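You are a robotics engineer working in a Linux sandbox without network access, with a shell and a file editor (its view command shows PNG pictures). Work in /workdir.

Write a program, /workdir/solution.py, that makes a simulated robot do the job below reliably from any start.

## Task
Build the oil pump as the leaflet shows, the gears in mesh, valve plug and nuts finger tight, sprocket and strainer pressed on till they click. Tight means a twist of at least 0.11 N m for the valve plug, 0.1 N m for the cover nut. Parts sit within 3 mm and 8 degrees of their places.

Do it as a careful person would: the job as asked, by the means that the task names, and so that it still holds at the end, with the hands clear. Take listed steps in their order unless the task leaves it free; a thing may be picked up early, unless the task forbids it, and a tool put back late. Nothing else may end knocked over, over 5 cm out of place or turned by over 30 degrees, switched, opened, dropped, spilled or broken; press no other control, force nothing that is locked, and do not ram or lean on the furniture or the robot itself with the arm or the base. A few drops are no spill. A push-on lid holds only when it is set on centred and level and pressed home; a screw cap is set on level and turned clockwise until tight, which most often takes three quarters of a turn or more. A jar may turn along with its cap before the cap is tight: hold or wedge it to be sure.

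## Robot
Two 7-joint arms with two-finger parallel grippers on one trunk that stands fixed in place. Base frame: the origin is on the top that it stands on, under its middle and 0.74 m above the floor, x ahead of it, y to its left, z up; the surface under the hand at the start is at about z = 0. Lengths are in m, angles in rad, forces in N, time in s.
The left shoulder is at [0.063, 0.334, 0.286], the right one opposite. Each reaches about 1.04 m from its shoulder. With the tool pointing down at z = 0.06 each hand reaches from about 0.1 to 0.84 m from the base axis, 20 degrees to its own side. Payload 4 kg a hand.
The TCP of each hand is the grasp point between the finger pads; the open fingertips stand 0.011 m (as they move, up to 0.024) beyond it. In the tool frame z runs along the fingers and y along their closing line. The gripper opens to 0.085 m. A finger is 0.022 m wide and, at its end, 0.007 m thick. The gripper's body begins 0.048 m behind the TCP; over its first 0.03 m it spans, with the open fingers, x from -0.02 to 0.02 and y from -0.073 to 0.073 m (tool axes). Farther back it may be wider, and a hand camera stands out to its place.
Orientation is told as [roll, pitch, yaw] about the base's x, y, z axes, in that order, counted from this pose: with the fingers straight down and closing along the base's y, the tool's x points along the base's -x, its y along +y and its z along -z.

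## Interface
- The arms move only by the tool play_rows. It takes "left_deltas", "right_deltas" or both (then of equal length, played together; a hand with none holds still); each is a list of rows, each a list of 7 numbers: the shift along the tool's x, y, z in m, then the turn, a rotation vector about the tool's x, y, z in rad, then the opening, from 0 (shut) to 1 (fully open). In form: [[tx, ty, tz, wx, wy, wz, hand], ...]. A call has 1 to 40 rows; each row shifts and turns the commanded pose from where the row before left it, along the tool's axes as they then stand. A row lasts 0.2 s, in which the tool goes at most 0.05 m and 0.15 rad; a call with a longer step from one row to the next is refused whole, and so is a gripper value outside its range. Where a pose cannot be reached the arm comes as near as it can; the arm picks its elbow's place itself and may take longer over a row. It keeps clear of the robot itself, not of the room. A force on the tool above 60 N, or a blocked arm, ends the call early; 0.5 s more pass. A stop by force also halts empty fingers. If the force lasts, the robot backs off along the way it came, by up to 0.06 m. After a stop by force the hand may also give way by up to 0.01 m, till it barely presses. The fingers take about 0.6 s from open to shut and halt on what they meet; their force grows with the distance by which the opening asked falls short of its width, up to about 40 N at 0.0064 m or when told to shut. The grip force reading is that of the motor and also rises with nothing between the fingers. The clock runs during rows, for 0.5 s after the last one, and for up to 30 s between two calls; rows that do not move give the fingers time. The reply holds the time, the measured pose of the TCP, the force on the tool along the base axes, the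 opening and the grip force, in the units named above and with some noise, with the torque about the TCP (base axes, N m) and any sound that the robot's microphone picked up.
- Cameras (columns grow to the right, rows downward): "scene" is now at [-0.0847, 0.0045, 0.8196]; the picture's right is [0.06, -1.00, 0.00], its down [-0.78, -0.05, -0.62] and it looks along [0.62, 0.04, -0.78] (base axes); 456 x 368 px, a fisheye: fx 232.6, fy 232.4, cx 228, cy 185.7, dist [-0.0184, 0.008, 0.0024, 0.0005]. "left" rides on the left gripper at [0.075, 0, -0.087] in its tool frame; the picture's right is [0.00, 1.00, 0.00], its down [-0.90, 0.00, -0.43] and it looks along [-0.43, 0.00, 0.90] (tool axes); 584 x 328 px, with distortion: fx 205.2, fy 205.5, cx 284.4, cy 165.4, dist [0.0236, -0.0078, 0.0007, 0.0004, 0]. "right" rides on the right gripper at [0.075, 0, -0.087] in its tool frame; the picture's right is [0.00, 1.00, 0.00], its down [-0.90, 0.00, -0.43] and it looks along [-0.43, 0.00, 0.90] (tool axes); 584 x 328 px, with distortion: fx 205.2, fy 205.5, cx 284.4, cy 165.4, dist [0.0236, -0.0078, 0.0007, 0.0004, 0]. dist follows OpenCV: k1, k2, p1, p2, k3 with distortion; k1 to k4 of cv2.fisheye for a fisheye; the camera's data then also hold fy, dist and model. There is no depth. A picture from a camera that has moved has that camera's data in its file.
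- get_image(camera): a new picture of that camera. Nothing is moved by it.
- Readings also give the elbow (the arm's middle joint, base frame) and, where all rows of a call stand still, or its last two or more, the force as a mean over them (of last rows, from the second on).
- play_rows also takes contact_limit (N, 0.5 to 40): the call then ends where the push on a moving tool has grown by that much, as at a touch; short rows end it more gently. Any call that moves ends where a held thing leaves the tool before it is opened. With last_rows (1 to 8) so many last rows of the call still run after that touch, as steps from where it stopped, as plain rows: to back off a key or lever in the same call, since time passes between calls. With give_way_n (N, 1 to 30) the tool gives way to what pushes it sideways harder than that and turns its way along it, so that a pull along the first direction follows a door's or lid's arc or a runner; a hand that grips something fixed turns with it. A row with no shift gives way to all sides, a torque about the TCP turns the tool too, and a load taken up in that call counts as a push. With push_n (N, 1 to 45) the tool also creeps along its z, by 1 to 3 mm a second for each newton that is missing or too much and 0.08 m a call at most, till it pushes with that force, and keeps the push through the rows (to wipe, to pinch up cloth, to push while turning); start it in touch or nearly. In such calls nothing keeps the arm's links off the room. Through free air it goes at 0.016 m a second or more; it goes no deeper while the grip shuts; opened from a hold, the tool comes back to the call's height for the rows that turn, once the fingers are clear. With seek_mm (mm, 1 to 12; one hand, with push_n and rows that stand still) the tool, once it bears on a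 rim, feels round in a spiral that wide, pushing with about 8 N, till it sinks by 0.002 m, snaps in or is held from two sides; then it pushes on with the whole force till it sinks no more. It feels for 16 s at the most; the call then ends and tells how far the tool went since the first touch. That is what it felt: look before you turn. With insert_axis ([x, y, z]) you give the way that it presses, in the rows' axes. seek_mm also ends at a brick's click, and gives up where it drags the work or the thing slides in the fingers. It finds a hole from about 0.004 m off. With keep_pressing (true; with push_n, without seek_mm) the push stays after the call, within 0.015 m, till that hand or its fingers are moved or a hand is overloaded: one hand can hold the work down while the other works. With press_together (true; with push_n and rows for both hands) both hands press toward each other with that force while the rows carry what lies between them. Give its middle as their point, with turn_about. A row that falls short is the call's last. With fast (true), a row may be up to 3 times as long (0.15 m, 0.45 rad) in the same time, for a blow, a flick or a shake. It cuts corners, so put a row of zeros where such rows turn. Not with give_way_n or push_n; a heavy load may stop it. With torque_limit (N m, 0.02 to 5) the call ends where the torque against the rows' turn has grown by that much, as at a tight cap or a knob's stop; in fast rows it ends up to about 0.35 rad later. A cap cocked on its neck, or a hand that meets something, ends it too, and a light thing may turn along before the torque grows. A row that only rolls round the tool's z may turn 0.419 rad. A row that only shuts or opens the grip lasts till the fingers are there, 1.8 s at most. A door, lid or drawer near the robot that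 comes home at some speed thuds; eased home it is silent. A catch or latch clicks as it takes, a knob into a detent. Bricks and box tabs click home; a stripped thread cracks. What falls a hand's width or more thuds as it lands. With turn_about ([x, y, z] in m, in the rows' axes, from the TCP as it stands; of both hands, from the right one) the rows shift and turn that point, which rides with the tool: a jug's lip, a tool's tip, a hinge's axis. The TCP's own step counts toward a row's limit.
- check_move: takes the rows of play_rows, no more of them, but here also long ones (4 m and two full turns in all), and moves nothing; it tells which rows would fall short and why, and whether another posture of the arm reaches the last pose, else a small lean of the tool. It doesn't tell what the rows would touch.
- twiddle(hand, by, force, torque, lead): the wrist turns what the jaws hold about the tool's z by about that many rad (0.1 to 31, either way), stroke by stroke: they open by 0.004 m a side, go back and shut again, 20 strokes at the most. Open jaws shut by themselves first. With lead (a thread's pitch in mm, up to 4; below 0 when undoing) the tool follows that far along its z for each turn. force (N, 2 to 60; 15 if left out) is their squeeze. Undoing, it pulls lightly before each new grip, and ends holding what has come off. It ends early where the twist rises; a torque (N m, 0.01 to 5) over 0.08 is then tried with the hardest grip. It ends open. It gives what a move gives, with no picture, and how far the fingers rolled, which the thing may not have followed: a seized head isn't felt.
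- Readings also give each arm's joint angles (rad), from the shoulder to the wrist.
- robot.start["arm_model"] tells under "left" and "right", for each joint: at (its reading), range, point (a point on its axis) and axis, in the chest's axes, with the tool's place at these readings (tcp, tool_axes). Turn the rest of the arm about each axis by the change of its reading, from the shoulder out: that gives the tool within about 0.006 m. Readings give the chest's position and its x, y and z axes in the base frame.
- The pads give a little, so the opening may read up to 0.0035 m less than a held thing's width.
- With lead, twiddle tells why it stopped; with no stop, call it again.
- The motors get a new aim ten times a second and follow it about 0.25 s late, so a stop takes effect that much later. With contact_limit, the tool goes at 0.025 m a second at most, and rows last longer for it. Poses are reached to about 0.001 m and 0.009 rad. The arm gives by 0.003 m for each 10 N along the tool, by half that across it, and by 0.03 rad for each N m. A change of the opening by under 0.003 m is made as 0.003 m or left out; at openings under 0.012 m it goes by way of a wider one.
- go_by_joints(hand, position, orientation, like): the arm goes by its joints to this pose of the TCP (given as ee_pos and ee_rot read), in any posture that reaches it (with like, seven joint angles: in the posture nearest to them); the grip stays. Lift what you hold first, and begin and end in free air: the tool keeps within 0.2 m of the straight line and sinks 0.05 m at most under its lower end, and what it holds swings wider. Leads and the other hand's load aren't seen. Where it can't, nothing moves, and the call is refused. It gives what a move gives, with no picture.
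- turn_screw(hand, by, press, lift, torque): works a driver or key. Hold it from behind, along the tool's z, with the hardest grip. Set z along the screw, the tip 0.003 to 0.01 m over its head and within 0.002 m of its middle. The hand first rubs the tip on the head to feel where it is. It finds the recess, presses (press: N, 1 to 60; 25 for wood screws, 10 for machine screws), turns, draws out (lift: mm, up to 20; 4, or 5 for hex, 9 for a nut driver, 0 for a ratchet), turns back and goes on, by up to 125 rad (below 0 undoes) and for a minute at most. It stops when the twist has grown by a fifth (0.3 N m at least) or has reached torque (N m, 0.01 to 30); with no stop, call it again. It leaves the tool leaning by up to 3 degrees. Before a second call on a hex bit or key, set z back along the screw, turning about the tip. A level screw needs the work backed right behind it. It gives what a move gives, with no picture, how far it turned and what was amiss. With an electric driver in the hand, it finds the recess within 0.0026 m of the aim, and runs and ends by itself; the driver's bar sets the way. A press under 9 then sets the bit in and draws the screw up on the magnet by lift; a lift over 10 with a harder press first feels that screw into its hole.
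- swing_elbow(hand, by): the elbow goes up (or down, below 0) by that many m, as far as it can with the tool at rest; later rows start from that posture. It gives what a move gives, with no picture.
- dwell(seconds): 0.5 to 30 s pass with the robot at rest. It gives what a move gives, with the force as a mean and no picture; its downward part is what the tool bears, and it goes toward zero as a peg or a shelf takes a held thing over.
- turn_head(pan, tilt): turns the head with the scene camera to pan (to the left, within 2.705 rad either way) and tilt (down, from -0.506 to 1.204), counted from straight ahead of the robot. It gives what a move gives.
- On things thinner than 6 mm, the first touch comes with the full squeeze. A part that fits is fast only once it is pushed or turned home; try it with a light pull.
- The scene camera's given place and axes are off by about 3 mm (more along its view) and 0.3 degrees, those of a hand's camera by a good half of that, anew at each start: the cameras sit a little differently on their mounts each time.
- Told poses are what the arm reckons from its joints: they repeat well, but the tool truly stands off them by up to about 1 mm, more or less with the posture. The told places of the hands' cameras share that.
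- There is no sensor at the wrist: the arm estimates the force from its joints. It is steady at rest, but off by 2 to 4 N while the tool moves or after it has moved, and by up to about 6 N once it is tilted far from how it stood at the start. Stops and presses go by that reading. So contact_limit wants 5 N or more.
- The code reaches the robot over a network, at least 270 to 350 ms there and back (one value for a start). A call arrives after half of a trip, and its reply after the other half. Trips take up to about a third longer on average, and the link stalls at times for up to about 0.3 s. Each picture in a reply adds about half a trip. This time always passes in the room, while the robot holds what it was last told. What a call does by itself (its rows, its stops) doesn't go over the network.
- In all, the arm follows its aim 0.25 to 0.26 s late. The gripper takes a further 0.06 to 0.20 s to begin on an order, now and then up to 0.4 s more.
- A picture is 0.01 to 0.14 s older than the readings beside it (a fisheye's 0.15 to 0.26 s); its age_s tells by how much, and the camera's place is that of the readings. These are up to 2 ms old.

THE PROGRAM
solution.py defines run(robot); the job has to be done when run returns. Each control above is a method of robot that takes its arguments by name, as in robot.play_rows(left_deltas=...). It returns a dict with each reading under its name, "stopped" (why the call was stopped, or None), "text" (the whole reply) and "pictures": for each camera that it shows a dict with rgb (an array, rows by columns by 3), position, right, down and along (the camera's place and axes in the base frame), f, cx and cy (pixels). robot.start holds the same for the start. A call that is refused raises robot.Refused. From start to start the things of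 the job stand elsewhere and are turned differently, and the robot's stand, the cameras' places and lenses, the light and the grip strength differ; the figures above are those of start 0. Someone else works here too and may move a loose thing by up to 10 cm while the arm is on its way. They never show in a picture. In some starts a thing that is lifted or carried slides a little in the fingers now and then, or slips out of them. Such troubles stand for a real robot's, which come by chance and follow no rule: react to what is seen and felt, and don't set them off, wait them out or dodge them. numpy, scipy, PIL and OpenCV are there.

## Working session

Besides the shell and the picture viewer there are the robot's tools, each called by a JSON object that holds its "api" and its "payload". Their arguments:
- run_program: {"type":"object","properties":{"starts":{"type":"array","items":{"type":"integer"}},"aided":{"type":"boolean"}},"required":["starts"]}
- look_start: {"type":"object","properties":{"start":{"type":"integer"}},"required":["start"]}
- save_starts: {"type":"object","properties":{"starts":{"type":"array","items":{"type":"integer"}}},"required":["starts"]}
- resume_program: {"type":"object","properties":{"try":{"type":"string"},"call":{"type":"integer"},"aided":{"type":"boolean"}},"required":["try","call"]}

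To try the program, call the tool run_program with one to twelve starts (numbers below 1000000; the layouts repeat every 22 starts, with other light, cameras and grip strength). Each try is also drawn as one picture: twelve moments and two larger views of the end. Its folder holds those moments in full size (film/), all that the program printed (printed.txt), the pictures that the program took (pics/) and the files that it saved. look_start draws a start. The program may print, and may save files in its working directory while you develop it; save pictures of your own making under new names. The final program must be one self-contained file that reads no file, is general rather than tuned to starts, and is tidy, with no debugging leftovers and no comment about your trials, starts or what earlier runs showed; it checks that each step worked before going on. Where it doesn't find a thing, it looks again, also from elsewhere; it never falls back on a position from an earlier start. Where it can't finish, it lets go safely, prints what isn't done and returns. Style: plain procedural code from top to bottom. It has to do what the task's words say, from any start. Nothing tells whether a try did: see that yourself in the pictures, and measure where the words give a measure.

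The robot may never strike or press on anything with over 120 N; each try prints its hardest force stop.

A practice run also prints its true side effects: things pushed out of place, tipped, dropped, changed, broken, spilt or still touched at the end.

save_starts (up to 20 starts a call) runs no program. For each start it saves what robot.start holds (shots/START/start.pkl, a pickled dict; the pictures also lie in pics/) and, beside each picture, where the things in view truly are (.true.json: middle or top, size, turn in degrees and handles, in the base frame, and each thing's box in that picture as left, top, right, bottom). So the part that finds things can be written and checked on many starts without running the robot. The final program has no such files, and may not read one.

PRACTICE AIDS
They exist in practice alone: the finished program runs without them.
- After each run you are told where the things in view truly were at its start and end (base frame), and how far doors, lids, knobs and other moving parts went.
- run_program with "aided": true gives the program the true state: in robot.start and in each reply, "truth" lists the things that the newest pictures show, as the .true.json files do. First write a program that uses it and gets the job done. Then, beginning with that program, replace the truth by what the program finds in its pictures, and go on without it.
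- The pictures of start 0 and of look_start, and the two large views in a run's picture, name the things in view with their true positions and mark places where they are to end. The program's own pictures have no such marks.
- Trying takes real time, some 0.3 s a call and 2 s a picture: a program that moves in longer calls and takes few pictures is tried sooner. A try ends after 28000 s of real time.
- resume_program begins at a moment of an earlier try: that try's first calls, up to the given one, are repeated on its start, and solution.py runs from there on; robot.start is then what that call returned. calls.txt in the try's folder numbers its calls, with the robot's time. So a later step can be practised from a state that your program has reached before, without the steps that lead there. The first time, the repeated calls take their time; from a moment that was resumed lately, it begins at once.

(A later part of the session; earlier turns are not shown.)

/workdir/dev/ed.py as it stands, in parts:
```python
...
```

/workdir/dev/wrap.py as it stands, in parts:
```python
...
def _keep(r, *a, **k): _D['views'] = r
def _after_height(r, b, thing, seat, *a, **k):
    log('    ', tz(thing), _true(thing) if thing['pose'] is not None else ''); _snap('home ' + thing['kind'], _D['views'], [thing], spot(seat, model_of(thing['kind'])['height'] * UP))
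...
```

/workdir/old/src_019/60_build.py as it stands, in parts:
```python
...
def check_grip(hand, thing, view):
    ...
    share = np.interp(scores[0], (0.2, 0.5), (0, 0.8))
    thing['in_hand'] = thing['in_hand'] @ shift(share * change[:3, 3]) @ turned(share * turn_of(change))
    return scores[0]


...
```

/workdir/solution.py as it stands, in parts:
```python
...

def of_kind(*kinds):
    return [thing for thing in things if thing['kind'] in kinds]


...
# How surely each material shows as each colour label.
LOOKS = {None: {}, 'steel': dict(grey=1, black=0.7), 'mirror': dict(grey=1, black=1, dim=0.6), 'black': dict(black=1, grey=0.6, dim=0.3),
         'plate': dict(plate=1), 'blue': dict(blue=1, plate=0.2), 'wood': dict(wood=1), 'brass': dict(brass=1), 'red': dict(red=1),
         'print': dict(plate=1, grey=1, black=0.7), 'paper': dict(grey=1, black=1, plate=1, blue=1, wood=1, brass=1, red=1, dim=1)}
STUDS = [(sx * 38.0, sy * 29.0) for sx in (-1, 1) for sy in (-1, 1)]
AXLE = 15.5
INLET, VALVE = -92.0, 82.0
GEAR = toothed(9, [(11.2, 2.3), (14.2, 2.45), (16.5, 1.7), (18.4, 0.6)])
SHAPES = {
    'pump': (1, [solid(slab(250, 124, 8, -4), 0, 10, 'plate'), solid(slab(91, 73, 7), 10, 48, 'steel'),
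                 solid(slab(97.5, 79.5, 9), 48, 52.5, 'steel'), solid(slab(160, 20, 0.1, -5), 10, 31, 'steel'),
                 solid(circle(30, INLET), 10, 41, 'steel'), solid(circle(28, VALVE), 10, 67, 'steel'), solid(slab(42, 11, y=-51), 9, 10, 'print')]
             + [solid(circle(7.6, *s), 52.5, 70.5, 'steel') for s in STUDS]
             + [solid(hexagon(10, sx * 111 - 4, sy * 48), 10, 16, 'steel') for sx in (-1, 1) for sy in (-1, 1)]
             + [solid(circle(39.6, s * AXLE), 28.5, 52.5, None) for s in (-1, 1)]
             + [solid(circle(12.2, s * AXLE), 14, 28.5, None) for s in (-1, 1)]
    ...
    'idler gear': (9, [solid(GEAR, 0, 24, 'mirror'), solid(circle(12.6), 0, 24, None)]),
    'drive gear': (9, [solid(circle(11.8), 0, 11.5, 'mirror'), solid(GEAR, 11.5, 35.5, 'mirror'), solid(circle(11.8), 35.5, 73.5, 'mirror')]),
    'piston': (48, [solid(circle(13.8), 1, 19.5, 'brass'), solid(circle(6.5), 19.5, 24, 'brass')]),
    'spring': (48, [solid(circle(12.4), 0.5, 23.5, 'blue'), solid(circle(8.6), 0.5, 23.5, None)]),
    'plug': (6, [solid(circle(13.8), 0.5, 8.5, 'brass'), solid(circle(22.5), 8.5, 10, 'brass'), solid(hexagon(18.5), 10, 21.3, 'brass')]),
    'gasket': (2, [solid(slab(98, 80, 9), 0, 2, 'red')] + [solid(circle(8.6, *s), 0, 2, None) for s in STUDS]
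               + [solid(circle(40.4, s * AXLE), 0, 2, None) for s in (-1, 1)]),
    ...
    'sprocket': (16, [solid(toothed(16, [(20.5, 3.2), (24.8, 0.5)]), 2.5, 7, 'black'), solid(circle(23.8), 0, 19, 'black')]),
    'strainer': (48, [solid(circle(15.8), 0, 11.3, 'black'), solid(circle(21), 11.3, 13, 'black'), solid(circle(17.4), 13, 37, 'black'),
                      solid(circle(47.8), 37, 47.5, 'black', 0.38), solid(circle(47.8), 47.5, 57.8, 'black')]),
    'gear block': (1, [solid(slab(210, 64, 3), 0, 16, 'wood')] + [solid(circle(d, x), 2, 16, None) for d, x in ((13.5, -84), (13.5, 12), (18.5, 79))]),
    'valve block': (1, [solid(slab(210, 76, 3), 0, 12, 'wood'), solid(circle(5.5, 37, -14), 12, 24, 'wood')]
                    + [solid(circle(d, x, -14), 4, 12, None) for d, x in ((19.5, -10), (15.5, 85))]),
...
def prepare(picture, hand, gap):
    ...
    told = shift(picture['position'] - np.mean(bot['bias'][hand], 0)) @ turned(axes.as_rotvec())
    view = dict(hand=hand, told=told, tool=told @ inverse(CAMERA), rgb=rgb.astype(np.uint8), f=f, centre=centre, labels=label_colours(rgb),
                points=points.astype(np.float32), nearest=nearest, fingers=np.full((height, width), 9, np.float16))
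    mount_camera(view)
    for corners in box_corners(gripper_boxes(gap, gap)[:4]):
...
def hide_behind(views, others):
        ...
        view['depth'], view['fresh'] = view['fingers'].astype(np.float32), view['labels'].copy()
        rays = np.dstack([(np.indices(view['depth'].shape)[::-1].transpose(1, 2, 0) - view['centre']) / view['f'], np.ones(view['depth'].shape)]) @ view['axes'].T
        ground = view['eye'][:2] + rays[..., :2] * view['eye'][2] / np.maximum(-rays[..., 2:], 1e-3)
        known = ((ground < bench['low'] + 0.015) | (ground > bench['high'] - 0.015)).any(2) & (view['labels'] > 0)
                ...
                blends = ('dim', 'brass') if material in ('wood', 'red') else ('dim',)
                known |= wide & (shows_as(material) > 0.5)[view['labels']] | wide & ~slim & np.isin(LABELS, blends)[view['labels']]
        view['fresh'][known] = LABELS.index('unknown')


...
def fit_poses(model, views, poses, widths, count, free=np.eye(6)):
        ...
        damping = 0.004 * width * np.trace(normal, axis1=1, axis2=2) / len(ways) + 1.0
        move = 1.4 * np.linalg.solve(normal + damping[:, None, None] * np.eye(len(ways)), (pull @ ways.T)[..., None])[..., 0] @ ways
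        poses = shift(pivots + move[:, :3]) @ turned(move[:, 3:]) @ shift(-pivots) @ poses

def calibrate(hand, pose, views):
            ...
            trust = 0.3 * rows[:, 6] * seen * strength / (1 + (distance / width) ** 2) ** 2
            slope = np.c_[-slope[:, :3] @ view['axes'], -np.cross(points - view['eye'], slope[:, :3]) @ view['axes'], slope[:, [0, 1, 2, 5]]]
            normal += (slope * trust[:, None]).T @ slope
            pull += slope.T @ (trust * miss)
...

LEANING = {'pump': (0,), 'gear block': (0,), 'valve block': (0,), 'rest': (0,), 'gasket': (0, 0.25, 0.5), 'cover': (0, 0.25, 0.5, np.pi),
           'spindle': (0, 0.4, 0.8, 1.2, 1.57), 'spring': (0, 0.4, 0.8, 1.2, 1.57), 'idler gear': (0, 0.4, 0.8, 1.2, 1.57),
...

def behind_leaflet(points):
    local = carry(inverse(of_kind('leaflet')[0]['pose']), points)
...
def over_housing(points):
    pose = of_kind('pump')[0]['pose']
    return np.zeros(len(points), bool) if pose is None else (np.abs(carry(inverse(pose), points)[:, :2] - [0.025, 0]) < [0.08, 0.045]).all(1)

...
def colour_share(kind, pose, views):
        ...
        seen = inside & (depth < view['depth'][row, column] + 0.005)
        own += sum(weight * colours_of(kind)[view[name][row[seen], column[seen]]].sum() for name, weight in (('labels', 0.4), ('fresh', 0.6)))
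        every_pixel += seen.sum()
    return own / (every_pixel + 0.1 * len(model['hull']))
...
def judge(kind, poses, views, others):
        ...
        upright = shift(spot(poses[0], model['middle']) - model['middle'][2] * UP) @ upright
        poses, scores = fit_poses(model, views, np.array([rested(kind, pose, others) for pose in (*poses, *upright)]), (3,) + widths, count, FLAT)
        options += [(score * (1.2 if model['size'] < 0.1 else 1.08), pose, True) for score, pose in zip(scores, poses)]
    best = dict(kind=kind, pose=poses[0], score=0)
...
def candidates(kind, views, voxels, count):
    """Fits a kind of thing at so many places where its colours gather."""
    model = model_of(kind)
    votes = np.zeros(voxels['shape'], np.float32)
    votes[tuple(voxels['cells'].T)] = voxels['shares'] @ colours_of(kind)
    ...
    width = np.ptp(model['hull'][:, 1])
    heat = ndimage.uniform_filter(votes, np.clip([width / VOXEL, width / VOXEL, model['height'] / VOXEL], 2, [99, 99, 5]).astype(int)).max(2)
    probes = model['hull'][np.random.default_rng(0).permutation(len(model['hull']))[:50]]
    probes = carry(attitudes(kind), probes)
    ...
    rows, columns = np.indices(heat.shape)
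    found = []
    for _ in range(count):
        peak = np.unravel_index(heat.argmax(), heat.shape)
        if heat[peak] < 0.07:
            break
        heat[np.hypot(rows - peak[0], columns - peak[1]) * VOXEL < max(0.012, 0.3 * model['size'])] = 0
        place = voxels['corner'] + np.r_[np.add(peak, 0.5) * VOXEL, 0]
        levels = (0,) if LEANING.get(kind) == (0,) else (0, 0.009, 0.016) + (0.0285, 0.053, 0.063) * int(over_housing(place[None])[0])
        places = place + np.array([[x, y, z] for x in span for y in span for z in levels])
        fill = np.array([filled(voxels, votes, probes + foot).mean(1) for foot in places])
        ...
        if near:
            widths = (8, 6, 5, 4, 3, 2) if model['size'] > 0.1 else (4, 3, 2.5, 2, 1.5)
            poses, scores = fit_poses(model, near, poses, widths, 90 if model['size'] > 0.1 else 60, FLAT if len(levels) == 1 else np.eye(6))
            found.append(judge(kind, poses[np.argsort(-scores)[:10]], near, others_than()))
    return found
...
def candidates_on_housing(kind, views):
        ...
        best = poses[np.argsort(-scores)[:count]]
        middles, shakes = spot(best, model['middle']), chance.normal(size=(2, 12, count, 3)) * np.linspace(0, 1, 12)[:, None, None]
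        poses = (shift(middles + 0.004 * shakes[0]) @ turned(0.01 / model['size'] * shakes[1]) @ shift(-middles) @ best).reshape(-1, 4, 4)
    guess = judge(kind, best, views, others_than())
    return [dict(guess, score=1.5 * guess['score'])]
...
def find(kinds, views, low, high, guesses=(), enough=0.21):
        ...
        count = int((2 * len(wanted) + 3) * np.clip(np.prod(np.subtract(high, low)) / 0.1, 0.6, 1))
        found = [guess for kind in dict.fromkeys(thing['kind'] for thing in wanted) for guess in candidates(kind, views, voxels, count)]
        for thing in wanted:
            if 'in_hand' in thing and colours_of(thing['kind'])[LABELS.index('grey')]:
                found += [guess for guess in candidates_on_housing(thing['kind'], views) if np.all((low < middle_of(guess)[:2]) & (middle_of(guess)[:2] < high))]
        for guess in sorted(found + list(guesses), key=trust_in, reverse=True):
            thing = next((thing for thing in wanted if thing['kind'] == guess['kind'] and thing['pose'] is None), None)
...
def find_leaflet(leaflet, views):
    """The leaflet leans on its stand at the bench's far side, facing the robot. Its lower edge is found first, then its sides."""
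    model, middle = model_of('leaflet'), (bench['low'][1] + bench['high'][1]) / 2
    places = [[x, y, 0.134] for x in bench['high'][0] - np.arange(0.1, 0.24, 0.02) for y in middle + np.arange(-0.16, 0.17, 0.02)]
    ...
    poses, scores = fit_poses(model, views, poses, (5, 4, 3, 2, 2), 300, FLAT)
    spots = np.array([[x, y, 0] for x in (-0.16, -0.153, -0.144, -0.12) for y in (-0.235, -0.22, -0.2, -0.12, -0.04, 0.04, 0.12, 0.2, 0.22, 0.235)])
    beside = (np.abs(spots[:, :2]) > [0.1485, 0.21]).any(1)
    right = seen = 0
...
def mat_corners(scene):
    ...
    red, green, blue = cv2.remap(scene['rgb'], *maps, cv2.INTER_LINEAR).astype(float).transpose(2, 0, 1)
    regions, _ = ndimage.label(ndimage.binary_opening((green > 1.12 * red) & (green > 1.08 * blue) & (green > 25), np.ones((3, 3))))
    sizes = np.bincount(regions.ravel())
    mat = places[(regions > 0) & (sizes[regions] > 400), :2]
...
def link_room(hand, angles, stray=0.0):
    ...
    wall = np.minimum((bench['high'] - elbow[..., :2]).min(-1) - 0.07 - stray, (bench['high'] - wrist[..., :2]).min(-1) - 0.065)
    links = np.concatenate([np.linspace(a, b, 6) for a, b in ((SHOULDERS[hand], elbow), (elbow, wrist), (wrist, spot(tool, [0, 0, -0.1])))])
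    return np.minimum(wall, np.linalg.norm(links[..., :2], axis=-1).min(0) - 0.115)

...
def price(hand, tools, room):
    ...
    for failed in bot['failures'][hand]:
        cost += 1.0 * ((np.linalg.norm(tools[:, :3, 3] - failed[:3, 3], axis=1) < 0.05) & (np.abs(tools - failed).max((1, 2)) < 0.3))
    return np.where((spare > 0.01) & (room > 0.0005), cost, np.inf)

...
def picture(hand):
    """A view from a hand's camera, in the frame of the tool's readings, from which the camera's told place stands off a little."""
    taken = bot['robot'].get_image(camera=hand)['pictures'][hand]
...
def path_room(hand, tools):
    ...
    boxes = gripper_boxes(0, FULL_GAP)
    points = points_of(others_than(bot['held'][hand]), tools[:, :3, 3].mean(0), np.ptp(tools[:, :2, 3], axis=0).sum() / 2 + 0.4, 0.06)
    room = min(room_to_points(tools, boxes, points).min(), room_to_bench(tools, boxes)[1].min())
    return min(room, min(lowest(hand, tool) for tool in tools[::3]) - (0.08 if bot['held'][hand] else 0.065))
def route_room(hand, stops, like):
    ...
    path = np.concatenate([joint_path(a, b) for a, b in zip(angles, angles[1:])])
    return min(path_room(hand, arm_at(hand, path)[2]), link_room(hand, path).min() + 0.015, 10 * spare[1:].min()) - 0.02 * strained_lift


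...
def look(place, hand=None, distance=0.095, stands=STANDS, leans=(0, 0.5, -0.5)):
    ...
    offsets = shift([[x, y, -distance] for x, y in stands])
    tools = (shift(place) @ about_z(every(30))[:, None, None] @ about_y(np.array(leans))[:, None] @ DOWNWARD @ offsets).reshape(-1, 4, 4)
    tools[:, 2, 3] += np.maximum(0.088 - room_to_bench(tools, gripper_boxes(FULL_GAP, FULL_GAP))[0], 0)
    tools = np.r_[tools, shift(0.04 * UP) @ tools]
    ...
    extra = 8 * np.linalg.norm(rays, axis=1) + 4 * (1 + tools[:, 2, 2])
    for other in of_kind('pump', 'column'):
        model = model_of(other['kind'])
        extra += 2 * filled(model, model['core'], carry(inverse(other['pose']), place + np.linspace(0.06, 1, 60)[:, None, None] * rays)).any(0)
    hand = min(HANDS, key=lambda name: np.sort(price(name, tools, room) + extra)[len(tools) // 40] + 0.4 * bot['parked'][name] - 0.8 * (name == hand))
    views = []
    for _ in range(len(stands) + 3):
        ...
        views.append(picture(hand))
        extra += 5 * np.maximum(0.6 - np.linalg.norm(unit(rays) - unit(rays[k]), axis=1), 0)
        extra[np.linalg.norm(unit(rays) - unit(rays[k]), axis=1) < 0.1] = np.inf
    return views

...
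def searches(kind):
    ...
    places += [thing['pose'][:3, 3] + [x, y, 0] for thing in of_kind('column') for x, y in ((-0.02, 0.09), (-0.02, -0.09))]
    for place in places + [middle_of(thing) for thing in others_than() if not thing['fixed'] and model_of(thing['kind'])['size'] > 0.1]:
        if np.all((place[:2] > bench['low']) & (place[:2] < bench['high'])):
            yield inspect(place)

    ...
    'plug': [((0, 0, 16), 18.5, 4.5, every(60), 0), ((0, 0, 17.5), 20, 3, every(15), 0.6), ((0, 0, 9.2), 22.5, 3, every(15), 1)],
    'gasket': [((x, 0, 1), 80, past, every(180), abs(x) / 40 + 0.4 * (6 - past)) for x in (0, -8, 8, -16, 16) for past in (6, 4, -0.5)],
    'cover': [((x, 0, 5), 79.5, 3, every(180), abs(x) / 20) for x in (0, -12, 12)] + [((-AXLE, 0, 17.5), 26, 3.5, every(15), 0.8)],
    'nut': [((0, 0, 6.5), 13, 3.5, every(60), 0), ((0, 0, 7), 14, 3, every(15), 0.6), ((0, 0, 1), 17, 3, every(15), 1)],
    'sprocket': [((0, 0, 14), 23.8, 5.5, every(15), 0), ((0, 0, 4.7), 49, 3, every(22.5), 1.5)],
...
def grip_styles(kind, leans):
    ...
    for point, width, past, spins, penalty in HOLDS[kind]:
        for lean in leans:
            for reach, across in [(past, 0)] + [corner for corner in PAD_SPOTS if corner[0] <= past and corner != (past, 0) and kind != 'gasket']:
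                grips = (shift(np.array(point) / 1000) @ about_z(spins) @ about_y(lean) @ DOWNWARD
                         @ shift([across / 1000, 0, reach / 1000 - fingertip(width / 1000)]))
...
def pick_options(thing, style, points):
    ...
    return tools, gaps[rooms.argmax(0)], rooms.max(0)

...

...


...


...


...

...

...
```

```bash
cd /workdir && cp -r src /tmp/src_bak_tidy && python3 - <<'EOF'
exec(open('/workdir/dev/ed.py').read())
cut('10','LOOKS = {','STUDS =','''LOOKS = {
    None: {},
    'steel': dict(grey=1, black=0.7),
    'mirror': dict(grey=1, black=1, dim=0.6),
    'black': dict(black=1, grey=0.6, dim=0.3),
    'plate': dict(plate=1),
    'blue': dict(blue=1, plate=0.2),
    'wood': dict(wood=1),
    'brass': dict(brass=1),
    'red': dict(red=1),
    'print': dict(plate=1, grey=1, black=0.7),
    'paper': dict(grey=1, black=1, plate=1, blue=1, wood=1, brass=1, red=1, dim=1),
}
''')
sub('10',"SHAPES = {\n","\n# For each kind of thing: how many times it repeats around its axis, and its solids.\nSHAPES = {\n")
sub('10',"10, 67, 'steel'), solid(slab(42, 11, y=-51)","10, 67, 'steel'),\n                 solid(slab(42, 11, y=-51)")
sub('10',"35.5, 'mirror'), solid(circle(11.8), 35.5","35.5, 'mirror'),\n                       solid(circle(11.8), 35.5")
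sub('10',"8.5, 10, 'brass'), solid(hexagon(18.5)","8.5, 10, 'brass'),\n                 solid(hexagon(18.5)")
sub('10',"""11.3, 13, 'black'), solid(circle(17.4), 13, 37, 'black'),
                      solid(circle(47.8), 37, 47.5, 'black', 0.38), solid""","""11.3, 13, 'black'),
                      solid(circle(17.4), 13, 37, 'black'), solid(circle(47.8), 37, 47.5, 'black', 0.38),
                      solid""")
sub('10',"0, 16, 'wood')] + [solid(circle(d, x), 2","0, 16, 'wood')]\n                   + [solid(circle(d, x), 2")

sub('30',"""centre=centre, labels=label_colours(rgb),
                points=points.astype(np.float32), nearest=nearest, fingers""","""centre=centre,
                labels=label_colours(rgb), points=points.astype(np.float32), nearest=nearest,
                fingers""")
sub('30',"""        rays = np.dstack([(np.indices(view['depth'].shape)[::-1].transpose(1, 2, 0) - view['centre']) / view['f'], np.ones(view['depth'].shape)]) @ view['axes'].T
""","""        pixels = np.indices(view['depth'].shape)[::-1].transpose(1, 2, 0)
        rays = np.dstack([(pixels - view['centre']) / view['f'], np.ones(view['depth'].shape)]) @ view['axes'].T
""")
sub('30',"""[view['labels']] | wide & ~slim & np.isin""","""[view['labels']]
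                known |= wide & ~slim & np.isin""")
sub('30',"""        move = 1.4 * np.linalg.solve(normal + damping[:, None, None] * np.eye(len(ways)), (pull @ ways.T)[..., None])[..., 0] @ ways
""","""        normal += damping[:, None, None] * np.eye(len(ways))
        move = 1.4 * np.linalg.solve(normal, (pull @ ways.T)[..., None])[..., 0] @ ways
""")
sub('30',"""            slope = np.c_[-slope[:, :3] @ view['axes'], -np.cross(points - view['eye'], slope[:, :3]) @ view['axes'], slope[:, [0, 1, 2, 5]]]
""","""            push = slope[:, :3]
            slope = np.c_[-push @ view['axes'], -np.cross(points - view['eye'], push) @ view['axes'], slope[:, [0, 1, 2, 5]]]
""")

cut('35','LEANING = {','FLAT =','''# The tilts at which things are looked for; kinds that aren't named may lie any way up.
LEANING = {**dict.fromkeys(('pump', 'gear block', 'valve block', 'rest'), (0,)),
           **dict.fromkeys(('spindle', 'spring', 'idler gear', 'piston'), (0, 0.4, 0.8, 1.2, 1.57)),
           'gasket': (0, 0.25, 0.5), 'cover': (0, 0.25, 0.5, np.pi)}
TWO_FACED = ('spindle', 'idler gear', 'spring', 'gasket')
LARGE_TO_SMALL = (('pump',), ('gasket', 'cover', 'gear block', 'valve block'),
                  ('rest', 'strainer', 'sprocket', 'drive gear', 'idler gear'), ('spindle', 'spring', 'plug', 'piston', 'nut'))
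''')
sub('35',"""    return np.zeros(len(points), bool) if pose is None else (np.abs(""","""    if pose is None:
        return np.zeros(len(points), bool)
    return (np.abs(""")
sub('35',"""        own += sum(weight * colours_of(kind)[view[name][row[seen], column[seen]]].sum() for name, weight in (('labels', 0.4), ('fresh', 0.6)))
""","""        for name, weight in (('labels', 0.4), ('fresh', 0.6)):
            own += weight * colours_of(kind)[view[name][row[seen], column[seen]]].sum()
""")
sub('35',"""        poses, scores = fit_poses(model, views, np.array([rested(kind, pose, others) for pose in (*poses, *upright)]), (3,) + widths, count, FLAT)
""","""        poses = np.array([rested(kind, pose, others) for pose in (*poses, *upright)])
        poses, scores = fit_poses(model, views, poses, (3,) + widths, count, FLAT)
""")
sub('35',"""    heat = ndimage.uniform_filter(votes, np.clip([width / VOXEL, width / VOXEL, model['height'] / VOXEL], 2, [99, 99, 5]).astype(int)).max(2)
""","""    window = np.clip(np.array([width, width, model['height']]) / VOXEL, 2, [99, 99, 5]).astype(int)
    heat = ndimage.uniform_filter(votes, window).max(2)
""")
sub('35',"""        levels = (0,) if LEANING.get(kind) == (0,) else (0, 0.009, 0.016) + (0.0285, 0.053, 0.063) * int(over_housing(place[None])[0])
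""","""        levels = (0,) if flat else (0, 0.009, 0.016, 0.0285, 0.053, 0.063) if over_housing(place[None])[0] else (0, 0.009, 0.016)
""")
sub('35','''where its colours gather."""
    model = model_of(kind)
''','''where its colours gather."""
    model, flat = model_of(kind), LEANING.get(kind) == (0,)
''')
sub('35',"""            widths = (8, 6, 5, 4, 3, 2) if model['size'] > 0.1 else (4, 3, 2.5, 2, 1.5)
            poses, scores = fit_poses(model, near, poses, widths, 90 if model['size'] > 0.1 else 60, FLAT if len(levels) == 1 else np.eye(6))
""","""            widths, samples = ((8, 6, 5, 4, 3, 2), 90) if model['size'] > 0.1 else ((4, 3, 2.5, 2, 1.5), 60)
            poses, scores = fit_poses(model, near, poses, widths, samples, FLAT if flat else np.eye(6))
""")
sub('35',"""        middles, shakes = spot(best, model['middle']), chance.normal(size=(2, 12, count, 3)) * np.linspace(0, 1, 12)[:, None, None]
        poses = (shift(middles + 0.004 * shakes[0]) @ turned(0.01 / model['size'] * shakes[1]) @ shift(-middles) @ best).reshape(-1, 4, 4)
""","""        middles = spot(best, model['middle'])
        nudge, twist = chance.normal(size=(2, 12, count, 3)) * np.linspace(0, 1, 12)[:, None, None]
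        poses = (shift(middles + 0.004 * nudge) @ turned(0.01 / model['size'] * twist) @ shift(-middles) @ best).reshape(-1, 4, 4)
""")
sub('35',"""        found = [guess for kind in dict.fromkeys(thing['kind'] for thing in wanted) for guess in candidates(kind, views, voxels, count)]
        for thing in wanted:
            if 'in_hand' in thing and colours_of(thing['kind'])[LABELS.index('grey')]:
                found += [guess for guess in candidates_on_housing(thing['kind'], views) if np.all((low < middle_of(guess)[:2]) & (middle_of(guess)[:2] < high))]
""","""        found = []
        for kind in dict.fromkeys(thing['kind'] for thing in wanted):
            found += candidates(kind, views, voxels, count)
            if 'in_hand' in of_kind(kind)[0] and colours_of(kind)[LABELS.index('grey')]:
                found += [guess for guess in candidates_on_housing(kind, views) if lies_between(middle_of(guess), low, high)]
""")
sub('35',"""def behind_leaflet(points):""","""def lies_between(place, low, high):
    return np.all((low < place[:2]) & (place[:2] < high))


def behind_leaflet(points):""")
sub('35',"""    spots = np.array([[x, y, 0] for x in (-0.16, -0.153, -0.144, -0.12) for y in (-0.235, -0.22, -0.2, -0.12, -0.04, 0.04, 0.12, 0.2, 0.22, 0.235)])
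""","""    spots = np.array([[x, side * y, 0] for x in (-0.16, -0.153, -0.144, -0.12)
                      for y in (0.04, 0.12, 0.2, 0.22, 0.235) for side in (1, -1)])
""")
sub('35',"""    regions, _ = ndimage.label(ndimage.binary_opening((green > 1.12 * red) & (green > 1.08 * blue) & (green > 25), np.ones((3, 3))))
""","""    greenish = (green > 1.12 * red) & (green > 1.08 * blue) & (green > 25)
    regions, _ = ndimage.label(ndimage.binary_opening(greenish, np.ones((3, 3))))
""")
sub('35',"model_of('leaflet'), (bench['low'][1] + bench['high'][1]) / 2","model_of('leaflet'), bench_middle()")
sub('00','''def of_kind(''','''def bench_middle():
    return (bench['low'][1] + bench['high'][1]) / 2


def of_kind(''')

sub('40',"""    links = np.concatenate([np.linspace(a, b, 6) for a, b in ((SHOULDERS[hand], elbow), (elbow, wrist), (wrist, spot(tool, [0, 0, -0.1])))])
""","""    joints = SHOULDERS[hand], elbow, wrist, spot(tool, [0, 0, -0.1])
    links = np.concatenate([np.linspace(a, b, 6) for a, b in zip(joints, joints[1:])])
""")
sub('40',"""        cost += 1.0 * ((np.linalg.norm(tools[:, :3, 3] - failed[:3, 3], axis=1) < 0.05) & (np.abs(tools - failed).max((1, 2)) < 0.3))
""","""        cost += (np.linalg.norm(tools[:, :3, 3] - failed[:3, 3], axis=1) < 0.05) & (np.abs(tools - failed).max((1, 2)) < 0.3)
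""")
sub('40',"""A view from a hand's camera, in the frame of the tool's readings, from which the camera's told place stands off a little.""","""A view from a hand's camera, brought into the frame of the tool's readings.""")
sub('40',"""    points = points_of(others_than(bot['held'][hand]), tools[:, :3, 3].mean(0), np.ptp(tools[:, :2, 3], axis=0).sum() / 2 + 0.4, 0.06)
""","""    radius = np.ptp(tools[:, :2, 3], axis=0).sum() / 2 + 0.4
    points = points_of(others_than(bot['held'][hand]), tools[:, :3, 3].mean(0), radius, 0.06)
""")
sub('40',"""    return min(path_room(hand, arm_at(hand, path)[2]), link_room(hand, path).min() + 0.015, 10 * spare[1:].min()) - 0.02 * strained_lift
""","""    room = min(path_room(hand, arm_at(hand, path)[2]), link_room(hand, path).min() + 0.015, 10 * spare[1:].min())
    return room - 0.02 * strained_lift
""")

sub('45',"(bench['low'][1] + bench['high'][1]) / 2","bench_middle()",2)
sub('45',"""    tools = (shift(place) @ about_z(every(30))[:, None, None] @ about_y(np.array(leans))[:, None] @ DOWNWARD @ offsets).reshape(-1, 4, 4)
""","""    turns = about_z(every(30))[:, None, None] @ about_y(np.array(leans))[:, None]
    tools = (shift(place) @ turns @ DOWNWARD @ offsets).reshape(-1, 4, 4)
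""")
sub('45',"""    for other in of_kind('pump', 'column'):
        model = model_of(other['kind'])
        extra += 2 * filled(model, model['core'], carry(inverse(other['pose']), place + np.linspace(0.06, 1, 60)[:, None, None] * rays)).any(0)
    hand = min(HANDS, key=lambda name: np.sort(price(name, tools, room) + extra)[len(tools) // 40] + 0.4 * bot['parked'][name] - 0.8 * (name == hand))
""","""    sight_lines = place + np.linspace(0.06, 1, 60)[:, None, None] * rays
    for other in of_kind('pump', 'column'):
        model = model_of(other['kind'])
        extra += 2 * filled(model, model['core'], carry(inverse(other['pose']), sight_lines)).any(0)
    effort = {name: np.sort(price(name, tools, room) + extra)[len(tools) // 40] for name in HANDS}
    hand = min(HANDS, key=lambda name: effort[name] + 0.4 * bot['parked'][name] - 0.8 * (name == hand))
""")
sub('45',"""        extra += 5 * np.maximum(0.6 - np.linalg.norm(unit(rays) - unit(rays[k]), axis=1), 0)
        extra[np.linalg.norm(unit(rays) - unit(rays[k]), axis=1) < 0.1] = np.inf
""","""        apart = np.linalg.norm(unit(rays) - unit(rays[k]), axis=1)
        extra += np.where(apart < 0.1, np.inf, 5 * np.maximum(0.6 - apart, 0))
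""")
sub('45',"""    for place in places + [middle_of(thing) for thing in others_than() if not thing['fixed'] and model_of(thing['kind'])['size'] > 0.1]:
        if np.all((place[:2] > bench['low']) & (place[:2] < bench['high'])):
""","""    places += [middle_of(thing) for thing in others_than() if not thing['fixed'] and model_of(thing['kind'])['size'] > 0.1]
    for place in places:
        if lies_between(place, bench['low'], bench['high']):
""")

sub('50',"(6 - past)) for x in (0, -8","(6 - past))\n               for x in (0, -8")
sub('50',"for x in (0, -12, 12)] + [((-AXLE","for x in (0, -12, 12)]\n             + [((-AXLE")
sub('50',"""        for lean in leans:
            for reach, across in [(past, 0)] + [corner for corner in PAD_SPOTS if corner[0] <= past and corner != (past, 0) and kind != 'gasket']:
""","""        corners = [corner for corner in PAD_SPOTS if corner[0] <= past and corner != (past, 0) and kind != 'gasket']
        for lean in leans:
            for reach, across in [(past, 0)] + corners:
""")
sub('50',"""        rooms[:, steep] = [np.minimum(room_at(tools[steep], style['width'], gap, points), most) for gap, most in zip(gaps, (1, 0.003, 0.0012))]
""","""        for k, most in enumerate((1, 0.003, 0.0012)):
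            rooms[k, steep] = np.minimum(room_at(tools[steep], style['width'], gaps[k], points), most)
""")
sub('50',"""                best = dict(style, cost=costs[k], hand=hand, pose=thing['pose'], grip=inverse(thing['pose']) @ tools[k], gap=gaps[k])
""","""                grip = inverse(thing['pose']) @ tools[k]
                best = dict(style, cost=costs[k], hand=hand, pose=thing['pose'], grip=grip, gap=gaps[k])
""")
sub('50',"""        pose = min((turned(sign * angle * unit(grip[:3, 1] * [1, 1, 0])) for sign in (1, -1)), key=lambda option: (option @ grip)[2, 2])
""","""        tilt = angle * unit(grip[:3, 1] * [1, 1, 0])
        pose = min(turned(tilt), turned(-tilt), key=lambda option: (option @ grip)[2, 2])
""")
sub('50',"""    way = max(0.022 * about_z(every(15))[:, :3, 0], key=lambda way: sum(np.log(tree.query(hull + k * way)[0].min()) for k in (0.2, 0.4, 0.7, 1)))
    touches = [(0, x) for x in (0, 0.005, -0.005, 0.009, -0.009)] + [(side * lean, side * 0.011) for lean in (0.25, 0.5) for side in (1, -1)]
""","""    ways = 0.022 * about_z(every(15))[:, :3, 0]
    way = max(ways, key=lambda option: sum(np.log(tree.query(hull + k * option)[0].min()) for k in (0.2, 0.4, 0.7, 1)))
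    touches = [(0, x) for x in (0, 0.005, -0.005, 0.009, -0.009)]
    touches += [(side * lean, side * 0.011) for lean in (0.25, 0.5) for side in (1, -1)]
""")
cut('50',"    return next((other for other in neighbours_of(thing) if middle_of",None,"""    for other in neighbours_of(thing):
        lifted = shift(np.outer(np.arange(1, 8) * 0.004, UP)) @ thing['pose']
        if middle_of(other)[2] > middle_of(thing)[2] - 0.01 and max(overlap(thing['kind'], p, [other]) for p in lifted) > 0.015:
            return other
    return None
""")

sub('60',"""    free = [*np.eye(6)[:2]] + [np.eye(6)[2], *axes[:2]] * (abs(thing['pose'][2, 2]) < 0.9995).item() + [axes[2]] * (not plan['round'])
""","""    free = [*np.eye(6)[:3], *axes[:2]] if abs(thing['pose'][2, 2]) < 0.9995 else [*np.eye(6)[:2]]
    free += [] if plan['round'] else [axes[2]]
""")
sub('60',"""    thing.update(in_hand=shift(miss[:3, 3] * [1, 0, 1]) @ about_y(turn_of(miss)[1]) @ inverse(plan['grip']), width=width, doubts=0)
""","""    in_hand = shift(miss[:3, 3] * [1, 0, 1]) @ about_y(turn_of(miss)[1]) @ inverse(plan['grip'])
    thing.update(in_hand=in_hand, width=width, doubts=0)
""")
sub('60',"""    thing.update(shown=inverse(tool) @ poses[0], in_hand=thing['in_hand'] @ shift(share * change[:3, 3]) @ turned(share * turn_of(change)))
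    return scores[0]
""","""    thing['in_hand'] = thing['in_hand'] @ shift(share * change[:3, 3]) @ turned(share * turn_of(change))
    thing['shown'] = inverse(tool) @ poses[0]
""")
sub('60',"""    sinks, swings = (grid.reshape(-1, 1) for grid in np.meshgrid([-0.001, 0, 0.001, 0.0025, 0.0045, 0.007, 0.01], [0, 0.1, -0.1, 0.2, -0.2, 0.35, -0.35]))
""","""    grids = np.meshgrid([-0.001, 0, 0.001, 0.0025, 0.0045, 0.007, 0.01], [0, 0.1, -0.1, 0.2, -0.2, 0.35, -0.35])
    sinks, swings = (grid.reshape(-1, 1) for grid in grids)
""")
sub('60',"""        tools = shift(places + (tool_of(hand)[2, 3] - lowest(hand, tool_of(hand)) + 0.002) * UP)[:, None] @ about_z(every(20)) @ turned(turn_of(tool_of(hand)))
        tool = tools.reshape(-1, 4, 4)[price(hand, tools.reshape(-1, 4, 4), 0.01).argmin()]
""","""        height = tool_of(hand)[2, 3] - lowest(hand, tool_of(hand)) + 0.002
        tools = (shift(places + height * UP)[:, None] @ about_z(every(20)) @ turned(turn_of(tool_of(hand)))).reshape(-1, 4, 4)
        tool = tools[price(hand, tools, 0.01).argmin()]
""")
cut('60',"STEPS = [(","CLICKING =","""STEPS = [
    ('spindle', (AXLE, 0, 16.5), 12, 7, 1.5),
    ('idler gear', (AXLE, 0, 28.5), 33, 18, 11.5),
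    ('drive gear', (-AXLE, 0, 17), 24, 7, 0.5),
    ('piston', (VALVE, 0, 15), 52, 48, 43),
    ('spring', (VALVE, 0, 33.5), 33.5, 29, 23.5),
    ('plug', (VALVE, 0, 58.5), 8.5, 6.8, 1),
    ('gasket', (0, 0, 52.5), 18, 10, 4),
    ('cover', (0, 0, 54), 36.5, 4.5, 0),
    *[('nut', (*STUDS[k], 63.3), 7.2, 8.5, 2) for k in (0, 3, 1, 2)],
    ('sprocket', (-AXLE, 0, 74.5), 16, 9, 1),
    ('strainer', (INLET, 0, 28.5), 12.5, 7, 0),
]
""")
sub('60',"""    costs = price(hand, ends, release_room(ends, thing['width'], points_of(others_than(thing), ends[0, :3, 3], 0.2, 0.025)).clip(0.0006))
""","""    around = points_of(others_than(thing), ends[0, :3, 3], 0.2, 0.025)
    costs = price(hand, ends, release_room(ends, thing['width'], around).clip(0.0006))
""")
sub('60',"""    return fit_poses(model_of('pump'), [view], pump['pose'][None], (2, 1.5, 1, 1, 0.7, 0.7), 1200, FLAT)[0][0] @ seats[costs.argmin()]
""","""    poses, _ = fit_poses(model_of('pump'), [view], pump['pose'][None], (2, 1.5, 1, 1, 0.7, 0.7), 1200, FLAT)
    return poses[0] @ seats[costs.argmin()]
""")
sub('60',"""    guesses = (shift(np.outer([0, 0.003, 0.006, 0.01, 0.015, 0.021, 0.028], UP))[:, None] @ seat @ about_z(spins)).reshape(-1, 4, 4)
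""","""    lifts = shift(np.outer([0, 0.003, 0.006, 0.01, 0.015, 0.021, 0.028], UP))
    guesses = (lifts[:, None] @ seat @ about_z(spins)).reshape(-1, 4, 4)
""")
sub('60',"""    offset = None if thing['pose'] is None else inverse(seat) @ thing['pose']
    return offset is not None and np.linalg""","""    if thing['pose'] is None:
        return False
    offset = inverse(seat) @ thing['pose']
    return np.linalg""")
sub('60',"def run(robot):","# ---------------------------------------------------------------- the job\n\ndef run(robot):")
EOF
sed -i 's/def _after_height/_ = 0\ndef _after_height/' /dev/null
python3 dev/mk.py final; grep -cE '^.{131,}$' solution.py; grep -nE '^.{131,}$' solution.py; cat > dev/lint.py <<'EOF'
import ast,builtins,symtable,re
s=open('/workdir/solution.py').read(); t=ast.parse(s)
top=symtable.symtable(s,'s','exec'); G={x.get_name() for x in top.get_symbols() if x.is_assigned() or x.is_imported() or x.is_namespace()}
def walk(tb):
    for x in tb.get_symbols():
        if x.is_global() and x.is_referenced() and x.get_name() not in G and not hasattr(builtins,x.get_name()): print('undefined',tb.get_name(),x.get_name())
        if tb.get_type()=='function' and x.is_local() and x.get_name() in G: print('shadows',tb.get_name(),x.get_name())
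    for c in tb.get_children(): walk(c)
walk(top)
for g in G:
    if len(re.findall(r'\b%s\b'%g,s))<2: print('unused',g)
for f in ast.walk(t):
    if isinstance(f,ast.FunctionDef):
        st={n.id for n in ast.walk(f) if isinstance(n,ast.Name) and isinstance(n.ctx,ast.Store)}|{a.arg for a in f.args.args}; ld={n.id for n in ast.walk(f) if isinstance(n,ast.Name) and isinstance(n.ctx,ast.Load)}
        if st-ld-{'_'}: print('unused local',f.name,st-ld-{'_'})
print([f.name for f in t.body if isinstance(f,ast.FunctionDef) and not ast.get_docstring(f)])
EOF
python3 dev/lint.py
```

```text
0
shadows circle x
shadows hexagon x
shadows slab x
shadows slab k
shadows slab sx
shadows slab sy
shadows solid_edges run
shadows solid_edges s
shadows model_of k
shadows joints_for k
shadows prepare picture
shadows prepare k
shadows genexpr d
shadows genexpr s
shadows views_on k
shadows candidates x
shadows candidates_on_housing x
shadows find_leaflet x
shadows genexpr k
shadows room_to_points k
shadows room_to_points x
shadows settle_pump x
shadows look k
shadows look x
shadows searches x
shadows grip_styles past
shadows pick_options k
shadows plan_direct k
shadows free_spots x
shadows free_spots k
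shadows plan_shift k
shadows plan_drag x
shadows genexpr k
shadows neighbours_of k
shadows hold_by_flats k
unused local prepare {'depth'}
['bench_middle', 'of_kind', 'others_than', 'middle_of', 'unit', 'turned', 'about_y', 'about_z', 'every', 'shift', 'inverse', 'carry', 'spot', 'turn_of', 'tilt_of', 'circle', 'hexagon', 'slab', 'in_sight', 'box_corners', 'mount_camera', 'pixel_of', 'shows_as', 'lies_between', 'behind_leaflet', 'over_housing', 'bodies_near', 'other_way_up', 'relief_cells', 'trust_in', 'reading', 'tool_of', 'stay', 'straight_path', 'glide', 'rise', 'set_gap', 'joint_path', 'scene_toward', 'loose', 'release_room', 'let_go', 'nearest_loose', 'drag', 'height_over', 'heard_click', 'keep_trying', 'withdraw', 'run']sed: couldn't edit /dev/null: not a regular file
```

```bash
cd /workdir && ls src dev runs | head -120 && wc -l src/*.py && python3 dev/lint.py 2>&1 | grep -v "shadows [xk]\b" | head -30
```

```text
dev:
cam.py
cams.pkl
colours.pkl
crops.py
dims.py
dims2.py
draw.py
ed.py
elbow.pkl
found_0.pkl
found_1.pkl
found_14.pkl
found_15.pkl
found_2.pkl
found_20.pkl
found_5.pkl
found_6.pkl
found_7.pkl
found_8.pkl
found_9.pkl
fs.py
grips.pkl
leaf_005.png
leaf_007.png
leaf_010.png
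leaf_012.png
leaf_014.png
leaf_017.png
leaf_021.png
leaf_023.png
leaf_025.png
leaf_028.png
leaf_030.png
lib.py
lint.py
mk.py
mkseed.py
mont.py
o0.txt
o1.txt
o15.txt
scenes0.png
scenes1.png
seed_0.pkl
seed_1.pkl
seed_14.pkl
seed_15.pkl
seed_2.pkl
seed_20.pkl
seed_5.pkl
seed_6.pkl
seed_7.pkl
seed_8.pkl
seed_9.pkl
slides.pkl
sum.py
t1.py
t10.py
t11.py
t12.py
t13.py
t14.py
t2.py
t20.py
t21.py
t22.py
t23.py
t24.py
t25.py
t26.py
t27.py
t3.py
t4.py
t5.py
t6.py
t7.py
t8.py
t8.sh
t9.py
truth.py
v.png
v2.png
wrap.py
x1.py
x_drop.py
x_swing.py
x_undo.py

runs:
003_start8
004_start0
005_start0
006_start0
007_start0
008_start2
008_start8
009_start15
010_start15
011_start0
011_start1
011_start14
011_start2
011_start20
011_start5
011_start6
011_start7
011_start8
011_start9
012_start0
013_start5
014_start5
015_start5
016_start5
017_start0
017_start5
018_start0
018_start5
018_start7
019_start1
    95 src/00_head.py
    91 src/10_shapes.py
   115 src/20_models.py
    59 src/25_arm.py
   198 src/30_vision.py
   321 src/35_find.py
   243 src/40_motion.py
   200 src/45_look.py
   197 src/50_grasp.py
   484 src/60_build.py
  2003 total
shadows circle x
shadows hexagon x
shadows slab x
shadows slab k
shadows slab sx
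shadows slab sy
shadows solid_edges run
shadows solid_edges s
shadows model_of k
shadows joints_for k
shadows prepare picture
shadows prepare k
shadows genexpr d
shadows genexpr s
shadows views_on k
shadows candidates x
shadows candidates_on_housing x
shadows find_leaflet x
shadows genexpr k
shadows room_to_points k
shadows room_to_points x
shadows settle_pump x
shadows look k
shadows look x
shadows searches x
shadows grip_styles past
shadows pick_options k
shadows plan_direct k
shadows free_spots x
shadows free_spots k
```

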